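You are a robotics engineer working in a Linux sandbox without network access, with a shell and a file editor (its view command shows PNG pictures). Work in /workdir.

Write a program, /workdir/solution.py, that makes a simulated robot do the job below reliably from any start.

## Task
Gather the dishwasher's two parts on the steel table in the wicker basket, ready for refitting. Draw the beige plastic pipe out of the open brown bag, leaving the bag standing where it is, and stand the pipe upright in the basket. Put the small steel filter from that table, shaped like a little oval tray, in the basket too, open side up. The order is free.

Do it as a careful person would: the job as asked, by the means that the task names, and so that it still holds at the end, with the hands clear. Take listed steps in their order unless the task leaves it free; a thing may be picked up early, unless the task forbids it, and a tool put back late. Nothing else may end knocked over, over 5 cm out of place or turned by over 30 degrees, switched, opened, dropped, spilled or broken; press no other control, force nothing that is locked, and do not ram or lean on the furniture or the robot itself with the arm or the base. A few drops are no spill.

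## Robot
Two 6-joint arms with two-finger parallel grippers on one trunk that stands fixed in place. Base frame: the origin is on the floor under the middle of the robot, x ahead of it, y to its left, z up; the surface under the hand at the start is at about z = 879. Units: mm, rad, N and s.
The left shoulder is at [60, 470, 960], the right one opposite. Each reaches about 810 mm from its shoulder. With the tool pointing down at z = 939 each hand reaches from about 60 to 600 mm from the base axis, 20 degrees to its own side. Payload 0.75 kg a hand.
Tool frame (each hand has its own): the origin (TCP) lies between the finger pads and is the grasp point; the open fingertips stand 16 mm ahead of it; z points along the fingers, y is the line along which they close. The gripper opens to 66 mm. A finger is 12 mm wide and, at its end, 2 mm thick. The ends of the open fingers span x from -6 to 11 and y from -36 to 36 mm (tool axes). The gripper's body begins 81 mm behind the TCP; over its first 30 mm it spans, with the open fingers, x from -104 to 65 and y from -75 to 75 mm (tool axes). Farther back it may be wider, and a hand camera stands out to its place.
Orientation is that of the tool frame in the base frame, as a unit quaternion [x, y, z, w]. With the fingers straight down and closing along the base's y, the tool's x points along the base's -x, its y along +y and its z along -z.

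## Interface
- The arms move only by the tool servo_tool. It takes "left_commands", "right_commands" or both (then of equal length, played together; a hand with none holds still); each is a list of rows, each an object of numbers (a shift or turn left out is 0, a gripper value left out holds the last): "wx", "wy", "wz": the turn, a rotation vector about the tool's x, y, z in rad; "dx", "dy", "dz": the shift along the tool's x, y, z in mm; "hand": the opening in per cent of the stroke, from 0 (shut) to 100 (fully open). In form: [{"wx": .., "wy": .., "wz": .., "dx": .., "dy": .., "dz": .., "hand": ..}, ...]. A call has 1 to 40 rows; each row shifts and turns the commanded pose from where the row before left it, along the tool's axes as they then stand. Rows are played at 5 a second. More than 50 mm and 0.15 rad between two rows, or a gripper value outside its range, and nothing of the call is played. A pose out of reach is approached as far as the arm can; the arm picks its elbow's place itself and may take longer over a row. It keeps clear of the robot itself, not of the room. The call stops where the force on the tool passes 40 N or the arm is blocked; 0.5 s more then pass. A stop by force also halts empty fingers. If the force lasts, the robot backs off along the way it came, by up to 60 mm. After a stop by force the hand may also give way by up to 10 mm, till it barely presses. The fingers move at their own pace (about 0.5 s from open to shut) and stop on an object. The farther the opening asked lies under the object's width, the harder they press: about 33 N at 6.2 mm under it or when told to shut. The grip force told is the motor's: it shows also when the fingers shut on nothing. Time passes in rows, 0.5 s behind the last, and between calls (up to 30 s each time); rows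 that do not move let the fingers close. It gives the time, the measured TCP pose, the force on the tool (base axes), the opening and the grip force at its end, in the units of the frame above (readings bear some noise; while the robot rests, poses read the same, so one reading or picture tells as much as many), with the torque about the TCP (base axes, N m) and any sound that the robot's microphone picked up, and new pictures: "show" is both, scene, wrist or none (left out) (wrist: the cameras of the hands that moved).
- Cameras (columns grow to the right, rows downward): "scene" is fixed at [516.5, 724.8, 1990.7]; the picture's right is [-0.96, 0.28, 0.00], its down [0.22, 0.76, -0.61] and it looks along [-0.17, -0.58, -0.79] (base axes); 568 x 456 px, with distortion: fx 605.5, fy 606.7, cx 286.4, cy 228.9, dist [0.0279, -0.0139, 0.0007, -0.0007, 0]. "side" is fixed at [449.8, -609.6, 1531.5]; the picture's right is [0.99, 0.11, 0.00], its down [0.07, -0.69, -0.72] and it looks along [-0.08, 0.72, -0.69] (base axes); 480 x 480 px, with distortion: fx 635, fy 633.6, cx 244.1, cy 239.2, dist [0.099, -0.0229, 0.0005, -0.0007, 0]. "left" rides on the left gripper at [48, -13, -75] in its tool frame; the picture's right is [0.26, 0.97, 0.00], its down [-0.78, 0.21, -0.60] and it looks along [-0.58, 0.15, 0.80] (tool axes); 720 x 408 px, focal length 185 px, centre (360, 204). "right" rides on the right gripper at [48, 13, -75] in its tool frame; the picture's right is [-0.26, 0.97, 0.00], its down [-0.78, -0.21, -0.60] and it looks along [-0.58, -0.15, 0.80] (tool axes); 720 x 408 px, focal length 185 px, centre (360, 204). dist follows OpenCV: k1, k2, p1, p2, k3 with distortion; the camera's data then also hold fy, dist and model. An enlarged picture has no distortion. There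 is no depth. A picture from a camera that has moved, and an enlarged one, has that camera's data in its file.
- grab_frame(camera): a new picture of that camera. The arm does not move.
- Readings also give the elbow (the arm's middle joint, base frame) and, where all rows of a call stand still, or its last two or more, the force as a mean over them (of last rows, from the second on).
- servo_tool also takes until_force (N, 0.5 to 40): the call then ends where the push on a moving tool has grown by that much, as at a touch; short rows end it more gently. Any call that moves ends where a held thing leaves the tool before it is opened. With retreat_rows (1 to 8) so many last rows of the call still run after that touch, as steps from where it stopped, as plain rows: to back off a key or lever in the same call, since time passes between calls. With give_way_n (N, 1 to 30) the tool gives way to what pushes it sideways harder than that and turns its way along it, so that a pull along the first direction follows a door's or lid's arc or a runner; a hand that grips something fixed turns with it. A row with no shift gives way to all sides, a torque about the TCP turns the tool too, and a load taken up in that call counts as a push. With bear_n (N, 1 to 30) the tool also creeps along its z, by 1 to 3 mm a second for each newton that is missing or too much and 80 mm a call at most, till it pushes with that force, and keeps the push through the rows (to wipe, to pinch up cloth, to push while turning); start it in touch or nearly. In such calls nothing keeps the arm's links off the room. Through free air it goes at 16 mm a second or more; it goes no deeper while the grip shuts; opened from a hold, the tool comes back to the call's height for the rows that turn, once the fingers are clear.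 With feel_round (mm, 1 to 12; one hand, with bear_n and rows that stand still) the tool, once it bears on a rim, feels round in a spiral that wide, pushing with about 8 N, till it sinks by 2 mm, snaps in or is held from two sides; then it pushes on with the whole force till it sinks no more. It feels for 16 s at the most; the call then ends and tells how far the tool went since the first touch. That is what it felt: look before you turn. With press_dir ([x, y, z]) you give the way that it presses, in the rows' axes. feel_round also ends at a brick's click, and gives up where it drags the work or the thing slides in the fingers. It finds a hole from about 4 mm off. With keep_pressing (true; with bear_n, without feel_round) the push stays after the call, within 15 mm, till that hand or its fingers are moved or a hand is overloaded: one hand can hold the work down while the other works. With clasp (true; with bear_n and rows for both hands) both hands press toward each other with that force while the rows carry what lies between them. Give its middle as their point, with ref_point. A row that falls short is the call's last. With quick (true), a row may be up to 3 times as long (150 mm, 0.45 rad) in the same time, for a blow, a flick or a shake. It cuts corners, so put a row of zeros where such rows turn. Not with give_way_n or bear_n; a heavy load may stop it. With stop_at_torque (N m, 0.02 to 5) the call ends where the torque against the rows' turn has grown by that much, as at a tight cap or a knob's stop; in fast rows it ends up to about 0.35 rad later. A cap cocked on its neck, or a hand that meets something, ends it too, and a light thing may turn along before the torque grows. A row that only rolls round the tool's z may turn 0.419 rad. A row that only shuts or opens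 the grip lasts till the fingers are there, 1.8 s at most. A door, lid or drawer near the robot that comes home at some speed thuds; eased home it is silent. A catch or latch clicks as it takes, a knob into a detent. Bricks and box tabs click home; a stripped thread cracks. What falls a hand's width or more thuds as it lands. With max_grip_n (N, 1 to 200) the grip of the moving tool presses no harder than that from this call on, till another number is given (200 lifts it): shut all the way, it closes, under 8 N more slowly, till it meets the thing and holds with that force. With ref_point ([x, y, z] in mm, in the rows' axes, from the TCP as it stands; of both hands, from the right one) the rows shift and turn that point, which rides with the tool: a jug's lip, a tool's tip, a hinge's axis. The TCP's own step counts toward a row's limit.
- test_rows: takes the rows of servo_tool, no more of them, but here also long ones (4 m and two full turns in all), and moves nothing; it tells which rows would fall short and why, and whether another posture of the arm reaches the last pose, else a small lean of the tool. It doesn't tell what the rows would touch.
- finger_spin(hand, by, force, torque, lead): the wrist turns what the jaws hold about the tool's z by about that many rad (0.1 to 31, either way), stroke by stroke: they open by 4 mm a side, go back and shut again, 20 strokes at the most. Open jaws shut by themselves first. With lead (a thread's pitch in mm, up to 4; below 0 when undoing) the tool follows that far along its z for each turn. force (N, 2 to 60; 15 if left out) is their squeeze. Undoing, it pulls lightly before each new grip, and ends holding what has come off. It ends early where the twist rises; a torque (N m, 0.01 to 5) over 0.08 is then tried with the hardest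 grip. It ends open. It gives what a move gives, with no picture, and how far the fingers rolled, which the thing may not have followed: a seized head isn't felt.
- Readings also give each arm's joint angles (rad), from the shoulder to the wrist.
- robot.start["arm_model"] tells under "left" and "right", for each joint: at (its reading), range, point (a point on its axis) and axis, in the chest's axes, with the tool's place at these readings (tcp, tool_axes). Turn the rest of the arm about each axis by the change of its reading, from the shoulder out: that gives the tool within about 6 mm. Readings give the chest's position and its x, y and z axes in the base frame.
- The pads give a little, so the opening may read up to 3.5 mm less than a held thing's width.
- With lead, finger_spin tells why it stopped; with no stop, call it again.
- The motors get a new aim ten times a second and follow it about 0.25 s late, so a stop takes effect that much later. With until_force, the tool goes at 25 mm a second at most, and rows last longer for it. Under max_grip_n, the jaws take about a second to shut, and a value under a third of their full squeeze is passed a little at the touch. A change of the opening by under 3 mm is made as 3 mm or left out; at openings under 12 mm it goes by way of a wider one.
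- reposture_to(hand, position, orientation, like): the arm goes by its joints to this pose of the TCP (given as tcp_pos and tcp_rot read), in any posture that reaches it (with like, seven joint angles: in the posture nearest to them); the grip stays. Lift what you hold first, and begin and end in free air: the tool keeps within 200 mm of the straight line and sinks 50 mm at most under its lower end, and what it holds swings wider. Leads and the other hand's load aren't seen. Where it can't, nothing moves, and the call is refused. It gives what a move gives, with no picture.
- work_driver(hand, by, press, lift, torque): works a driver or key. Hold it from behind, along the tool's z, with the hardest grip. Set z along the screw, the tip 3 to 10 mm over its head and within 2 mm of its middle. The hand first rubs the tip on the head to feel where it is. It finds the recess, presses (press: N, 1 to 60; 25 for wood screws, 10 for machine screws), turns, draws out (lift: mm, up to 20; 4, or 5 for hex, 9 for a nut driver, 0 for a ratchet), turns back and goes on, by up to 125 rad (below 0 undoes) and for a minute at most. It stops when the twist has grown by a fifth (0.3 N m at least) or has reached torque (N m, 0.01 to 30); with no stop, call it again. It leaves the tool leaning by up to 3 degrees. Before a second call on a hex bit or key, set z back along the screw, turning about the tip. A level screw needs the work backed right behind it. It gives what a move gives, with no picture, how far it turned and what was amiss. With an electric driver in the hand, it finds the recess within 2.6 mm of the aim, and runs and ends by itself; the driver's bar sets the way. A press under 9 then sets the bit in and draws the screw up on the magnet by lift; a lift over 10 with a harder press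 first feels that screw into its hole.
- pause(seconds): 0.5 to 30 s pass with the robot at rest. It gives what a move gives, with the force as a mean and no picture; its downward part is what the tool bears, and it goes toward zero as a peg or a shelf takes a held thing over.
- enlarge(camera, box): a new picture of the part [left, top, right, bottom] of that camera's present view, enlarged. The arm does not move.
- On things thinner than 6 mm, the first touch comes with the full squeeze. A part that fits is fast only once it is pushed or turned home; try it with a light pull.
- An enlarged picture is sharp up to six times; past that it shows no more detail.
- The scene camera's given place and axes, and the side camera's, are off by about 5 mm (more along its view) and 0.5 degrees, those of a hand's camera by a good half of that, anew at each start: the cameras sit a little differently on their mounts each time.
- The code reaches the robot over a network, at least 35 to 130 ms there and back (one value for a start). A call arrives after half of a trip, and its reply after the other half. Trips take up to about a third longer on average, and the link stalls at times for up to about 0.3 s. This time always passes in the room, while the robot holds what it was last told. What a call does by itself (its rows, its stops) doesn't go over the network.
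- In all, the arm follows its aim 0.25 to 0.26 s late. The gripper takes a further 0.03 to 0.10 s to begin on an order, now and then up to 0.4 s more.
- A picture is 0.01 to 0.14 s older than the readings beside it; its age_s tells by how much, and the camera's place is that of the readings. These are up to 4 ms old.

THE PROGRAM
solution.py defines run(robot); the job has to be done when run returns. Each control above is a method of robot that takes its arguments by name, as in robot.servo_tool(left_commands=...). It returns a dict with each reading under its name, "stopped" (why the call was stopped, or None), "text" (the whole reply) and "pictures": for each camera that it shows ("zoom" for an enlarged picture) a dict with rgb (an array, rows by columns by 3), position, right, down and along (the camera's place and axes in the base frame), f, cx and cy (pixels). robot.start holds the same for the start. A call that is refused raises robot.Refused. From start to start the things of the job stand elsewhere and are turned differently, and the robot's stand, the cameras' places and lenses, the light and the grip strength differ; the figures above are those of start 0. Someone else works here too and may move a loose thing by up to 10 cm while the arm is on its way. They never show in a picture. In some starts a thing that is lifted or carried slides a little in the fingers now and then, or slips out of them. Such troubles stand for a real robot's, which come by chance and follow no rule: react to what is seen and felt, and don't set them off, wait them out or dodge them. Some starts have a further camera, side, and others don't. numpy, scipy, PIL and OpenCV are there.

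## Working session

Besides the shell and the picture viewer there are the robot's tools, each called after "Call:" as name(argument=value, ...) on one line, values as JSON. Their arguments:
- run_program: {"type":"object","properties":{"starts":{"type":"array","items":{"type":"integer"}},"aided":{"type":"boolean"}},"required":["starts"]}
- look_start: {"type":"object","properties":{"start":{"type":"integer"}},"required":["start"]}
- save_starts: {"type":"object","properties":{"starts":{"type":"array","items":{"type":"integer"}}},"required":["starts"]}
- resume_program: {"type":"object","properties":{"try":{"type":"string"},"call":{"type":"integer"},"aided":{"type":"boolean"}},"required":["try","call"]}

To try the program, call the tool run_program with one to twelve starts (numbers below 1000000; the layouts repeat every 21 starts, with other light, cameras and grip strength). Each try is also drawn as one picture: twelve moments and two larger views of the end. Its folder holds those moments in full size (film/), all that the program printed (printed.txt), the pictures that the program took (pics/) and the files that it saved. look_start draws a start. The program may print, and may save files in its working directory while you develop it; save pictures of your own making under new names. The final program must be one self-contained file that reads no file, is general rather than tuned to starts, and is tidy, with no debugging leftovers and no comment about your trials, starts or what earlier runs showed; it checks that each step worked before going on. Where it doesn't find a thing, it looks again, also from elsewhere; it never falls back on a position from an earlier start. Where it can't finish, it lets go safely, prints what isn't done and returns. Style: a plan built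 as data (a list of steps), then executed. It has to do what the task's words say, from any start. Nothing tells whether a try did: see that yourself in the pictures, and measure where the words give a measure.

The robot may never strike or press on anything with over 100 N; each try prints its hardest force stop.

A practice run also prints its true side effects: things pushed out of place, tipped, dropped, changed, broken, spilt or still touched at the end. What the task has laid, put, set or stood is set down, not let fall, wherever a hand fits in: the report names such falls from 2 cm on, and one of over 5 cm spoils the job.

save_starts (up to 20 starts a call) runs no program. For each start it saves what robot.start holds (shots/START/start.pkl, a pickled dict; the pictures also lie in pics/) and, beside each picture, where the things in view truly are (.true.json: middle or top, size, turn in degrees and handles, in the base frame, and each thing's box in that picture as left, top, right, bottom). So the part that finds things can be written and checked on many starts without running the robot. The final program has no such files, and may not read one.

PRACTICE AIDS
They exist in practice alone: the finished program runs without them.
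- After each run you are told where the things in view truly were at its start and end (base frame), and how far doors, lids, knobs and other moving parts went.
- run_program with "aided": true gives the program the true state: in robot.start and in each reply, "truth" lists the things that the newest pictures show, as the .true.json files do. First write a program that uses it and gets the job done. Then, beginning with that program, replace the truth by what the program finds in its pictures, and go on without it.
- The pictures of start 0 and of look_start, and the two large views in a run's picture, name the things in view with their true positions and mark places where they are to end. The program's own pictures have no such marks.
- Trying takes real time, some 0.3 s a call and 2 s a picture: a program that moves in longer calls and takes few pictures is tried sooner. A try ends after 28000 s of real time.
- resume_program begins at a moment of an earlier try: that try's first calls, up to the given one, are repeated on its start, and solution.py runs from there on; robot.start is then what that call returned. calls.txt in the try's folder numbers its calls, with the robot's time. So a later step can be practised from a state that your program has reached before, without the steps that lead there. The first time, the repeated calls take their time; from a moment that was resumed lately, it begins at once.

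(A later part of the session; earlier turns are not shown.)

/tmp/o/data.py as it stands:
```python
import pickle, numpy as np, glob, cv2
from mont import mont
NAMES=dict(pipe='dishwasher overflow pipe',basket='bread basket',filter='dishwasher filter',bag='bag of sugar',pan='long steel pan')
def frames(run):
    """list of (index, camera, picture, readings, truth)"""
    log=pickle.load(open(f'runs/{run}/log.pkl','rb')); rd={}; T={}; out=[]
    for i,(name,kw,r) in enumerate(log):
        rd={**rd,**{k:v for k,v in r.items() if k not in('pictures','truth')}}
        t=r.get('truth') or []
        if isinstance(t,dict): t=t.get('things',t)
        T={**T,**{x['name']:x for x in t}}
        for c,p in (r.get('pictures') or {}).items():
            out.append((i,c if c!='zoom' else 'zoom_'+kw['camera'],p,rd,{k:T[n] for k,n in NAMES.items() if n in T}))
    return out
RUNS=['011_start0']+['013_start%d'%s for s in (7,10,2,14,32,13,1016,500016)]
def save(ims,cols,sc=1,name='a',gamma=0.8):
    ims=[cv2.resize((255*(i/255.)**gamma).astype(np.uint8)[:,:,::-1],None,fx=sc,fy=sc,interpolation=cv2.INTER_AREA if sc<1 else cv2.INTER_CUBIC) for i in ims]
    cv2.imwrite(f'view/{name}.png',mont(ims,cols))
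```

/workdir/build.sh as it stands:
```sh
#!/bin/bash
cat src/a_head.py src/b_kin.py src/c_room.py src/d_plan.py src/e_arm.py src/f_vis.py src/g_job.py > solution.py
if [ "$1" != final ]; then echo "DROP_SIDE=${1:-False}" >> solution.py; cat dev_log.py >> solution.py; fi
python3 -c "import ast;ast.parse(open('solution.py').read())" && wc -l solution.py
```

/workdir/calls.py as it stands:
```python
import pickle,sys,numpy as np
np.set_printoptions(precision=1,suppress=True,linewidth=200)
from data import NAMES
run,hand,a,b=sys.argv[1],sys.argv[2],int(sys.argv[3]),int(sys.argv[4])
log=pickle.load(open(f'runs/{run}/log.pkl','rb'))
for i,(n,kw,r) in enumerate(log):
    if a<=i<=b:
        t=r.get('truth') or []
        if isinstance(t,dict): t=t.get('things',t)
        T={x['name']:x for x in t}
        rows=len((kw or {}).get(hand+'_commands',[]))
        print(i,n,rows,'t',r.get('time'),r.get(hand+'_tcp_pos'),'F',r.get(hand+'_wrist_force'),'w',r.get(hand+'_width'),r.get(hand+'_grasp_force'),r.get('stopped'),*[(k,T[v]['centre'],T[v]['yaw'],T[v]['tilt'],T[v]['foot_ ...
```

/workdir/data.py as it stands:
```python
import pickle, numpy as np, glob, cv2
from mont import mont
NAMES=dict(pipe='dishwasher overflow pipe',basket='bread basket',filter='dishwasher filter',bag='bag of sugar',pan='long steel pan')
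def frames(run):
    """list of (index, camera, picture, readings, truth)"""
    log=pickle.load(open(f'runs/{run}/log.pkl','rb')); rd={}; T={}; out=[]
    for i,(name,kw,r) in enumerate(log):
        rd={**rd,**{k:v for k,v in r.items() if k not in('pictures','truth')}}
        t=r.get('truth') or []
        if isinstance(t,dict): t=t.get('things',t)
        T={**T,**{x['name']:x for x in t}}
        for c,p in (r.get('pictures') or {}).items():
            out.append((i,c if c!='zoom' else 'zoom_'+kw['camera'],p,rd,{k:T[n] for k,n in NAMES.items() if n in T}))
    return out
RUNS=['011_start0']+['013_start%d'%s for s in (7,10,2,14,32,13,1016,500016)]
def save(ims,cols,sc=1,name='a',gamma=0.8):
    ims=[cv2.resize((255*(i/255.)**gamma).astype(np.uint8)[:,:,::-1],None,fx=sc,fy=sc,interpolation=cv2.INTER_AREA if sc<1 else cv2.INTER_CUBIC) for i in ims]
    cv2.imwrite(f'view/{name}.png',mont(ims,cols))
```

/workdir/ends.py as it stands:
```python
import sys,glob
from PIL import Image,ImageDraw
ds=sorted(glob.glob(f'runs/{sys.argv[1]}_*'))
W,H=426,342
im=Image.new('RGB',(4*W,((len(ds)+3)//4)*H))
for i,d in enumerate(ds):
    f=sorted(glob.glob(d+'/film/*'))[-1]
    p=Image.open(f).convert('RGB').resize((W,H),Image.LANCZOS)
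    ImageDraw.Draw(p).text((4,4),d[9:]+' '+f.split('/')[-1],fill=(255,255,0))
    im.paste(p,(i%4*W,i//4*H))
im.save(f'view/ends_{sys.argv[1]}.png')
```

```bash
cd /workdir && python3 ends.py 026 && head -c 900 runs/026_start71420/calls.txt; echo; echo ...; for d in runs/025_* runs/026_*; do n=$(grep -c -i -E "force" $d/calls.txt); if grep -q -i -E "stop" $d/calls.txt; then echo "== $d"; grep -i -E "stop" $d/calls.txt | cut -c1-200; fi; done; ls runs/026_start71420/film runs/026_start71420/pics
```

```text
1 2.4 s reposture_to
2 5.0 s reposture_to
3 7.2 s reposture_to
4 8.5 s reposture_to
5 10.8 s reposture_to
6 10.9 s enlarge
7 16.6 s reposture_to
8 16.7 s grab_frame
9 19.7 s reposture_to
10 19.8 s grab_frame
11 22.9 s servo_tool
12 24.9 s servo_tool
13 24.9 s grab_frame
14 27.0 s servo_tool
15 27.1 s grab_frame
16 29.5 s servo_tool
17 31.9 s servo_tool
18 35.1 s servo_tool
19 38.8 s servo_tool
20 40.1 s servo_tool
21 40.2 s grab_frame
22 40.6 s enlarge
23 43.0 s servo_tool
24 44.7 s servo_tool
25 45.7 s servo_tool
26 47.9 s servo_tool
27 48.0 s grab_frame
28 48.4 s enlarge
29 50.7 s servo_tool
30 54.2 s servo_tool
31 57.2 s servo_tool
32 58.0 s reposture_to
33 60.4 s servo_tool
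34 63.0 s servo_tool
35 63.1 s grab_frame
36 64.8 s servo_tool
37 66.3 s servo_tool
38 68.2 s servo_tool
39 69.8 s servo_tool
40 71.3 s servo_tool
41 73.1 s servo_tool
42 74.9 s servo_tool
43 75.9 s reposture_to
4
...
runs/026_start71420/film:
00_0s.png
01_11s.png
02_29s.png
03_40s.png
04_51s.png
05_63s.png
06_83s.png
07_96s.png
08_109s.png
09_126s.png
10_149s.png
11_164s.png

runs/026_start71420/pics:
000_left.json
000_left.png
000_right.json
000_right.png
000_scene.json
000_scene.png
000_side.json
000_side.png
008_zoom.json
008_zoom.png
011_left.json
011_left.png
013_left.json
013_left.png
017_left.json
017_left.png
019_left.json
019_left.png
028_left.json
028_left.png
029_zoom.json
029_zoom.png
035_left.json
035_left.png
036_zoom.json
036_zoom.png
046_left.json
046_left.png
060_zoom.json
060_zoom.png
061_zoom.json
061_zoom.png
068_right.json
068_right.png
070_right.json
070_right.png
073_right.json
073_right.png
075_right.json
075_right.png
078_right.json
078_right.png
080_right.json
080_right.png
084_right.json
084_right.png
089_right.json
089_right.png
090_zoom.json
090_zoom.png
100_right.json
100_right.png
105_right.json
105_right.png
111_zoom.json
111_zoom.png
112_zoom.json
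112_zoom.png
113_zoom.json
113_zoom.png
```

View /workdir/view/ends_026.png

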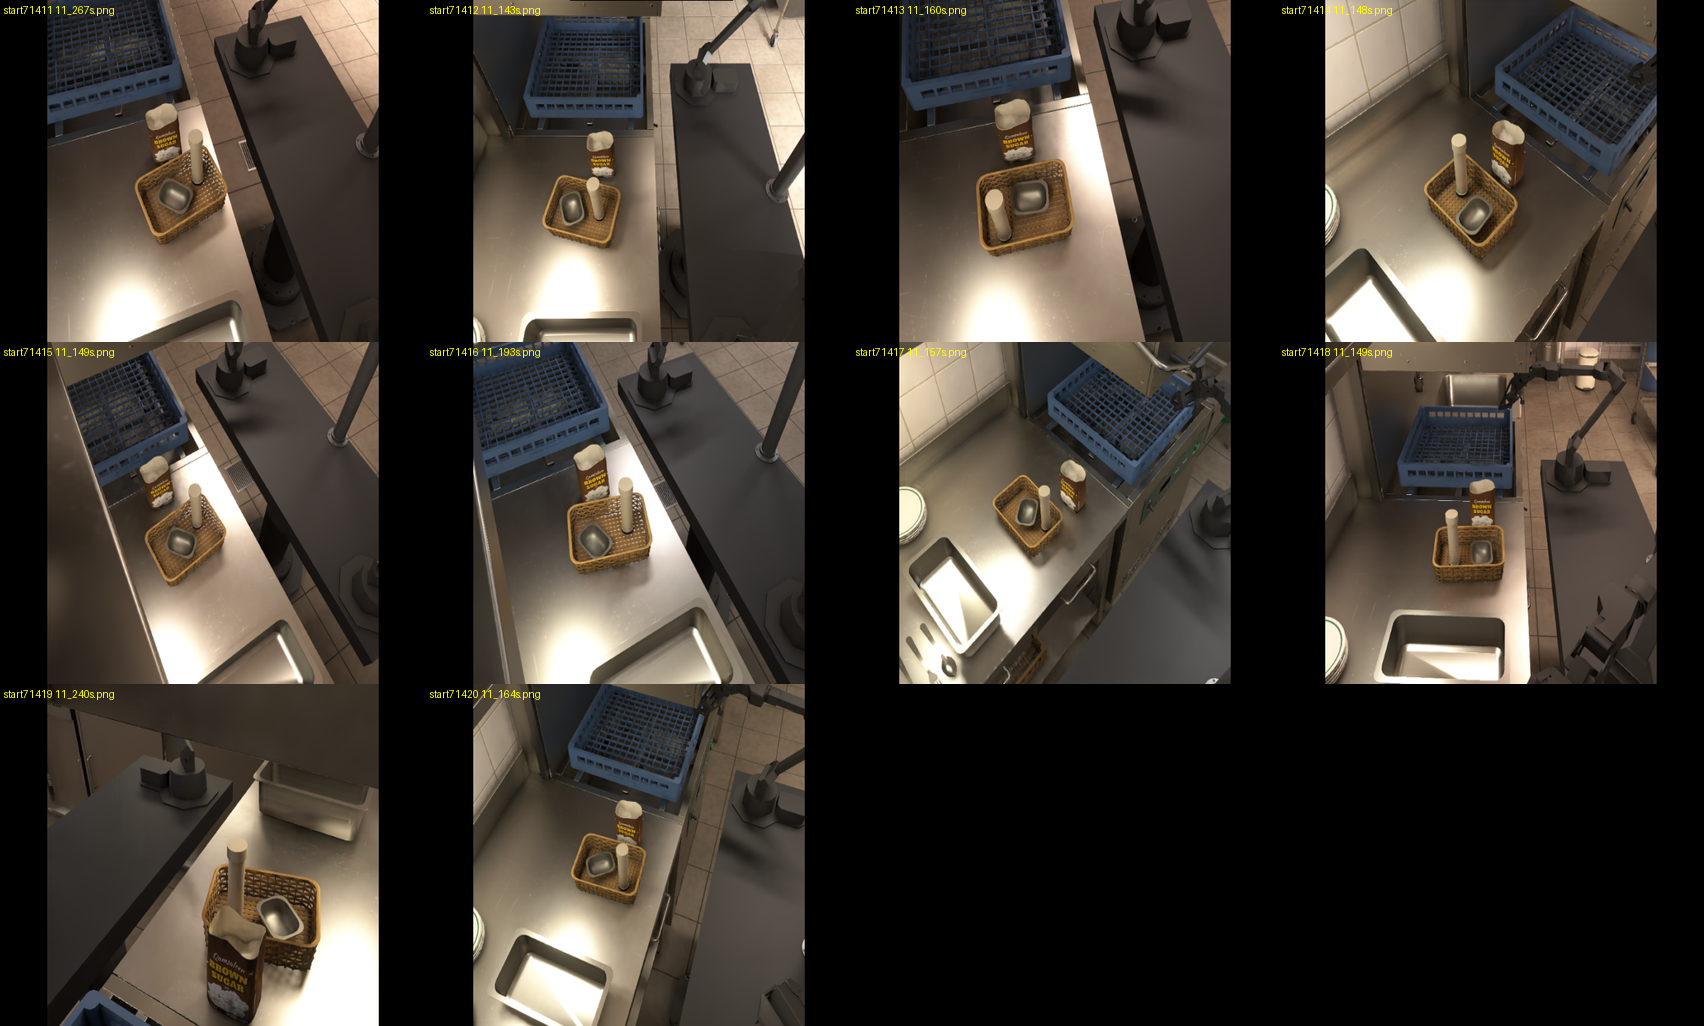

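View /workdir/runs/026_start71420/film.png

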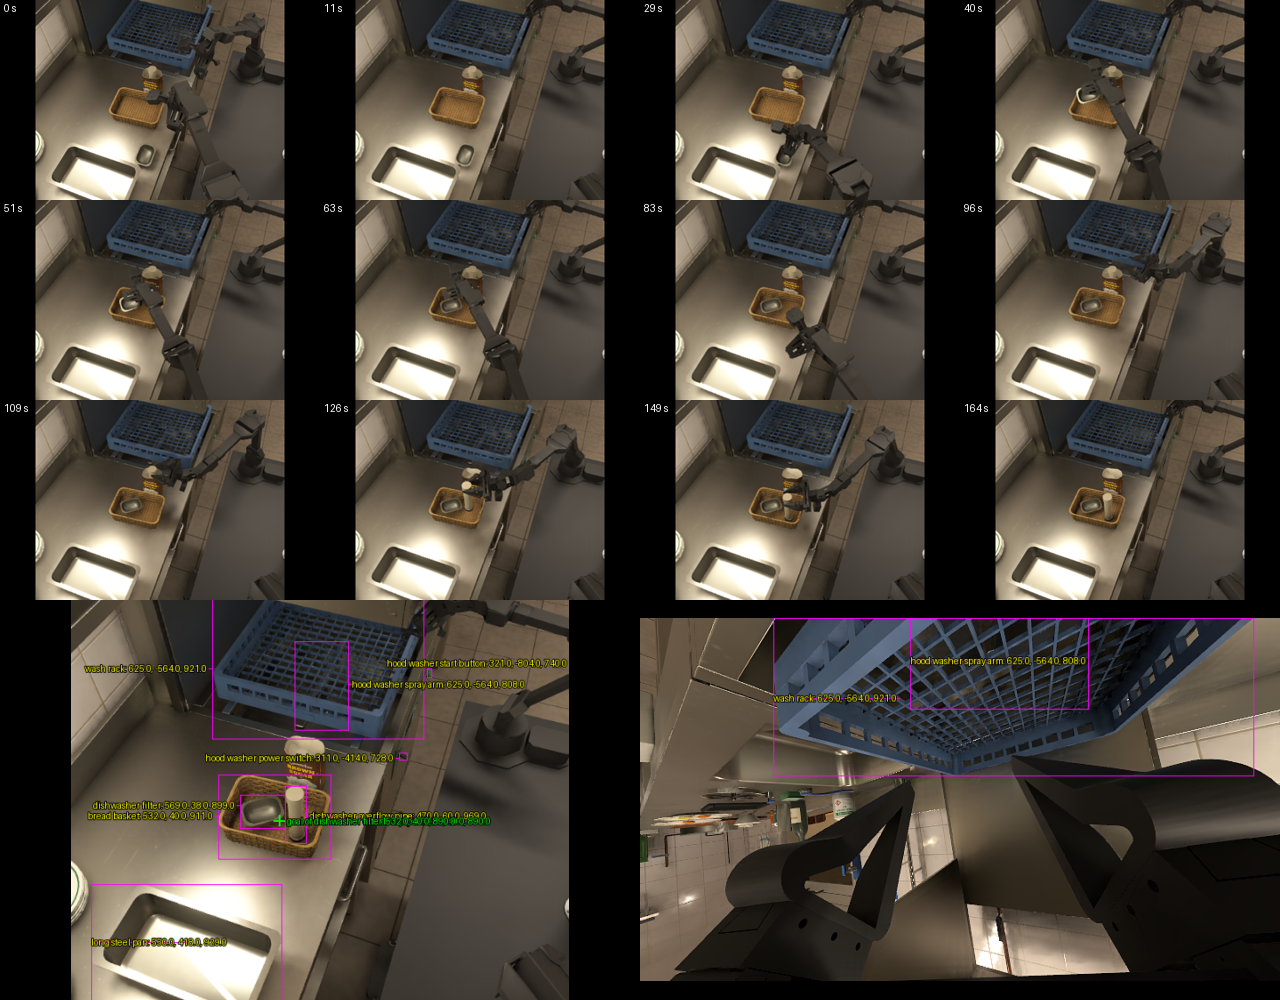

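```bash
cd /workdir && ./build.sh
```

```text
1433 solution.py
```

Call:
run_program(starts=[71420], aided=true)

```text
start 71420: the program ran to its end; ended at 154 s after 84 calls; force stops 1, the hardest at 40 N; side effects: none; picture: runs/027_start71420/film.png
truly, at the start (base frame, mm): dishwasher overflow pipe middle [508.0, -100.0, 968.0], turned 180.0 degrees; bread basket middle [532.0, 40.0, 911.0], turned 4.0 degrees; dishwasher filter middle [410.0, 250.0, 895.0], turned -89.0 degrees; bag of sugar middle [508.0, -100.0, 948.0], turned 180.0 degrees; long steel pan middle [550.0, 418.0, 929.0], turned -180.0 degrees
truly, at the end (base frame, mm): dishwasher overflow pipe middle [471.0, 60.0, 969.0], turned -165.0 degrees; bread basket middle [532.0, 40.0, 911.0], turned 4.0 degrees; dishwasher filter middle [568.0, 37.0, 899.0], turned -139.0 degrees; soup spoon middle [500.0, 638.0, 884.0], turned -180.0 degrees; fork middle [500.0, 588.0, 884.0], turned 180.0 degrees; wash rack middle [625.0, -564.0, 921.0], turned -90.0 degrees; soup spoon middle [500.0, 538.0, 884.0], turned -180.0 degrees; hood washer spray arm middle [625.0, -564.0, 808.0], turned to 0.0 degrees (shut 0.0, open 360.0); hood washer power switch middle [311.0, -414.0, 728.0], turned to -0.0 degrees (shut 0.0, open 50.0); hood washer start button middle [321.0, -804.0, 740.0], slid to -0.0 (shut 0.0, open 5.0); long steel pan middle [550.0, 418.0, 929.0], turned -180.0 degrees
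truly, parts that move: spoon drawer slides from 0 (shut) to 384 (open) mm: 0 at the start, 0 to 0 on the way, 0 at the end; hood washer power switch turns from 0 (shut) to 50 (open) degrees: -0 at the start, -0 to -0 on the way, -0 at the end; hood washer spray arm turns from 0 (shut) to 360 (open) degrees: 0 at the start, 0 to 0 on the way, 0 at the end; hood washer start button slides from 0 (shut) to 5 (open) mm: -0 at the start, -0 to -0 on the way, -0 at the end; ramekin drawer slides from 0 (shut) to 384 (open) mm: 0 at the start, 0 to 0 on the way, 0 at the end
Done: the filter lies in the basket, open side up
Done: the pipe stands upright in the basket
```

```bash
cd /workdir && ./build.sh final && md5sum solution.py old/final_v1.py; grep -E "STOP|^==" runs/027_start71420/notes.txt | cut -c1-150; python3 calls.py 027_start71420 left 19 46 basket filter bag | cut -c1-300 | grep -v -E "grab_frame|enlarge" | sed -E 's/stopped in row ([0-9]+)[^(]*\(left hand\): /STOP r\1 /; s/the commanded pose.* one//' | cut -c1-270
```

```text
1368 solution.py
d50ab98747b45f069b32f52f9c63f492  solution.py
d50ab98747b45f069b32f52f9c63f492  old/final_v1.py
== clear the view #1 t0.0
== look #6 t10.8
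== look over the filter #7 t10.8
== reach for the filter #9 t16.6
== pinch the filter and lift it #16 t28.2
== carry the filter over the basket #21 t39.7
   STOP 23 servo_tool stopped in row 4 (left hand): the force on the tool passed its limit at 40 N (the readings are from 
== set the filter down #29 t48.7
== withdraw #37 t65.7
== look #41 t74.8
== look #42 t74.8
== face the pipe #43 t74.8
== look into the basket #48 t86.5
== reach for the pipe #52 t91.0
== draw the pipe out of the bag #58 t100.4
== carry the pipe over the basket #60 t108.5
== stand the pipe #68 t122.2
== withdraw #78 t141.4
== look #82 t152.3
== last look #83 t152.3
== last look #84 t152.3
== withdraw #85 t152.3
19 servo_tool 4 t 36.3 [421.6, 203.6, 901.6] F [6.1, -5.9, 5.3] w 3.5 19.4 None ('basket', [532.0, 40.0, 911.0], 4.0, 0, [879.0, 944.0]) ('filter', [412.0, 244.0, 895.0], -88.0, 0, [879.0, 911.0]) ('bag', [508.0, -100.0, 948.0], 180.0, 0, [879.0, 1017.0])
20 servo_tool 13 t 39.7 [421.1, 203.6, 1027.8] F [6.5, -6.5, 2.3] w 2.6 18.3 None ('basket', [532.0, 40.0, 911.0], 4.0, 0, [879.0, 944.0]) ('filter', [413.0, 243.0, 1015.0], -90.0, 8, [993.0, 1038.0]) ('bag', [508.0, -100.0, 948.0], 180.0, 0, [879.0, 1017.0])
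21 servo_tool 13 t 43.2 [540.4, 16.4, 1017.0] F [19.8, -17.2, 8.0] w 2.6 18.5 None ('basket', [532.0, 40.0, 911.0], 4.0, 0, [879.0, 944.0]) ('filter', [570.0, 45.0, 1007.0], -141.0, 12, [980.0, 1034.0]) ('bag', [508.0, -100.0, 948.0], 180.0, 0, [879.0, 1017.0])
22 servo_tool 5 t 44.8 [538.5, 16.2, 1033.3] F [-20.1, 17.2, -11.1] w 2.6 18.4 None ('basket', [532.0, 40.0, 911.0], 4.0, 0, [879.0, 944.0]) ('filter', [568.0, 45.0, 1023.0], -142.0, 13, [996.0, 1051.0]) ('bag', [508.0, -100.0, 948.0], 180.0, 0, [879.0, 1017.0])
23 servo_tool 5 t 46.0 [537.7, 17.2, 1028.0] F [-21.8, 20.3, -11.5] w 2.6 18.3 STOP r4 the force on the tool passed its limit at 40 N (the readings are from after the stop);  ('basket', [532.0, 40.0, 911.0], 4.0, 0, [879.0, 944.0]) ('fi
26 servo_tool 8 t 48.7 [532.9, 10.0, 989.8] F [-21.7, 20.9, -9.1] w 2.6 18.4 None ('basket', [532.0, 40.0, 911.0], 4.0, 0, [879.0, 944.0]) ('filter', [562.0, 39.0, 979.0], -141.0, 10, [954.0, 1005.0]) ('bag', [508.0, -100.0, 948.0], 180.0, 0, [879.0, 1017.0])
29 servo_tool 8 t 51.5 [536.9, 8.8, 952.6] F [-22.6, 20.7, -9.3] w 2.6 18.0 None ('basket', [532.0, 40.0, 911.0], 4.0, 0, [879.0, 944.0]) ('filter', [565.0, 39.0, 942.0], -141.0, 9, [917.0, 967.0]) ('bag', [508.0, -100.0, 948.0], 180.0, 0, [879.0, 1017.0])
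30 servo_tool 12 t 54.5 [537.1, 8.8, 917.0] F [17.3, -17.8, 3.9] w 2.6 18.4 None ('basket', [532.0, 40.0, 911.0], 4.0, 0, [879.0, 944.0]) ('filter', [566.0, 39.0, 907.0], -140.0, 9, [882.0, 931.0]) ('bag', [508.0, -100.0, 948.0], 180.0, 0, [879.0, 1017.0])
31 servo_tool 12 t 57.5 [538.4, 7.6, 903.6] F [23.8, -23.7, 7.6] w 3.2 21.4 None ('basket', [532.0, 40.0, 911.0], 4.0, 0, [879.0, 944.0]) ('filter', [567.0, 38.0, 899.0], -139.0, 0, [883.0, 915.0]) ('bag', [508.0, -100.0, 948.0], 180.0, 0, [879.0, 1017.0])
32 servo_tool 12 t 60.5 [538.8, 7.4, 903.6] F [15.9, -16.3, 9.6] w 3.2 21.3 None ('basket', [532.0, 40.0, 911.0], 4.0, 0, [879.0, 944.0]) ('filter', [567.0, 38.0, 899.0], -139.0, 0, [883.0, 915.0]) ('bag', [508.0, -100.0, 948.0], 180.0, 0, [879.0, 1017.0])
33 reposture_to 0 t 61.3 [538.9, 7.4, 903.7] F [-2.2, 2.5, -1.2] w 3.2 20.9 None ('basket', [532.0, 40.0, 911.0], 4.0, 0, [879.0, 944.0]) ('filter', [567.0, 38.0, 899.0], -139.0, 0, [883.0, 915.0]) ('bag', [508.0, -100.0, 948.0], 180.0, 0, [879.0, 1017.0])
34 servo_tool 4 t 62.9 [539.5, 6.5, 903.2] F [23.0, -21.8, 4.2] w 20.2 0.1 None ('basket', [532.0, 40.0, 911.0], 4.0, 0, [879.0, 944.0]) ('filter', [568.0, 37.0, 899.0], -139.0, 0, [883.0, 915.0]) ('bag', [508.0, -100.0, 948.0], 180.0, 0, [879.0, 1017.0])
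35 servo_tool 11 t 65.7 [536.9, 9.4, 983.8] F [-15.3, 12.8, -8.7] w 20.2 0.2 None ('basket', [532.0, 40.0, 911.0], 4.0, 0, [879.0, 944.0]) ('filter', [568.0, 37.0, 899.0], -139.0, 0, [883.0, 915.0]) ('bag', [508.0, -100.0, 948.0], 180.0, 0, [879.0, 1017.0])
37 servo_tool 8 t 68.6 [537.4, 7.8, 1032.4] F [0.0, -0.5, -5.4] w 20.2 0.1 None ('basket', [532.0, 40.0, 911.0], 4.0, 0, [879.0, 944.0]) ('filter', [568.0, 37.0, 899.0], -139.0, 0, [883.0, 915.0]) ('bag', [508.0, -100.0, 948.0], 180.0, 0, [879.0, 1017.0])
38 servo_tool 5 t 70.2 [535.5, 8.7, 1044.6] F [17.7, -17.2, 9.9] w 20.2 0.2 None ('basket', [532.0, 40.0, 911.0], 4.0, 0, [879.0, 944.0]) ('filter', [568.0, 37.0, 899.0], -139.0, 0, [883.0, 915.0]) ('bag', [508.0, -100.0, 948.0], 180.0, 0, [879.0, 1017.0])
39 reposture_to 0 t 72.4 [334.8, 281.2, 1132.6] F [11.8, -7.3, 7.7] w 20.2 0.1 None ('basket', [532.0, 40.0, 911.0], 4.0, 0, [879.0, 944.0]) ('filter', [568.0, 37.0, 899.0], -139.0, 0, [883.0, 915.0])
40 reposture_to 0 t 74.8 [291.6, 706.8, 1093.2] F [10.1, 7.7, 6.8] w 20.2 0.1 None ('basket', [532.0, 40.0, 911.0], 4.0, 0, [879.0, 944.0]) ('filter', [568.0, 37.0, 899.0], -139.0, 0, [883.0, 915.0])
43 reposture_to 0 t 80.0 [290.6, 707.0, 1092.5] F [6.4, 7.0, 3.9] w 20.2 0.1 None ('basket', [532.0, 40.0, 911.0], 4.0, 0, [879.0, 944.0]) ('filter', [568.0, 37.0, 899.0], -139.0, 0, [883.0, 915.0]) ('bag', [508.0, -100.0, 948.0], 180.0, 0, [879.0, 1017.0])
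44 reposture_to 0 t 82.9 [290.4, 706.8, 1092.3] F [6.1, 6.1, 3.3] w 20.2 0.1 None ('basket', [532.0, 40.0, 911.0], 4.0, 0, [879.0, 944.0]) ('filter', [568.0, 37.0, 899.0], -139.0, 0, [883.0, 915.0]) ('bag', [508.0, -100.0, 948.0], 180.0, 0, [879.0, 1017.0])
45 reposture_to 0 t 85.1 [290.3, 706.8, 1092.3] F [5.1, 6.0, 2.2] w 20.2 0.2 None ('basket', [532.0, 40.0, 911.0], 4.0, 0, [879.0, 944.0]) ('filter', [568.0, 37.0, 899.0], -139.0, 0, [883.0, 915.0]) ('bag', [508.0, -100.0, 948.0], 180.0, 0, [879.0, 1017.0])
46 servo_tool 0 t 86.5 [290.2, 706.7, 1092.3] F [4.3, 4.8, 1.5] w 20.2 0.1 None ('basket', [532.0, 40.0, 911.0], 4.0, 0, [879.0, 944.0]) ('filter', [568.0, 37.0, 899.0], -139.0, 0, [883.0, 915.0]) ('bag', [508.0, -100.0, 948.0], 180.0, 0, [879.0, 1017.0])
```

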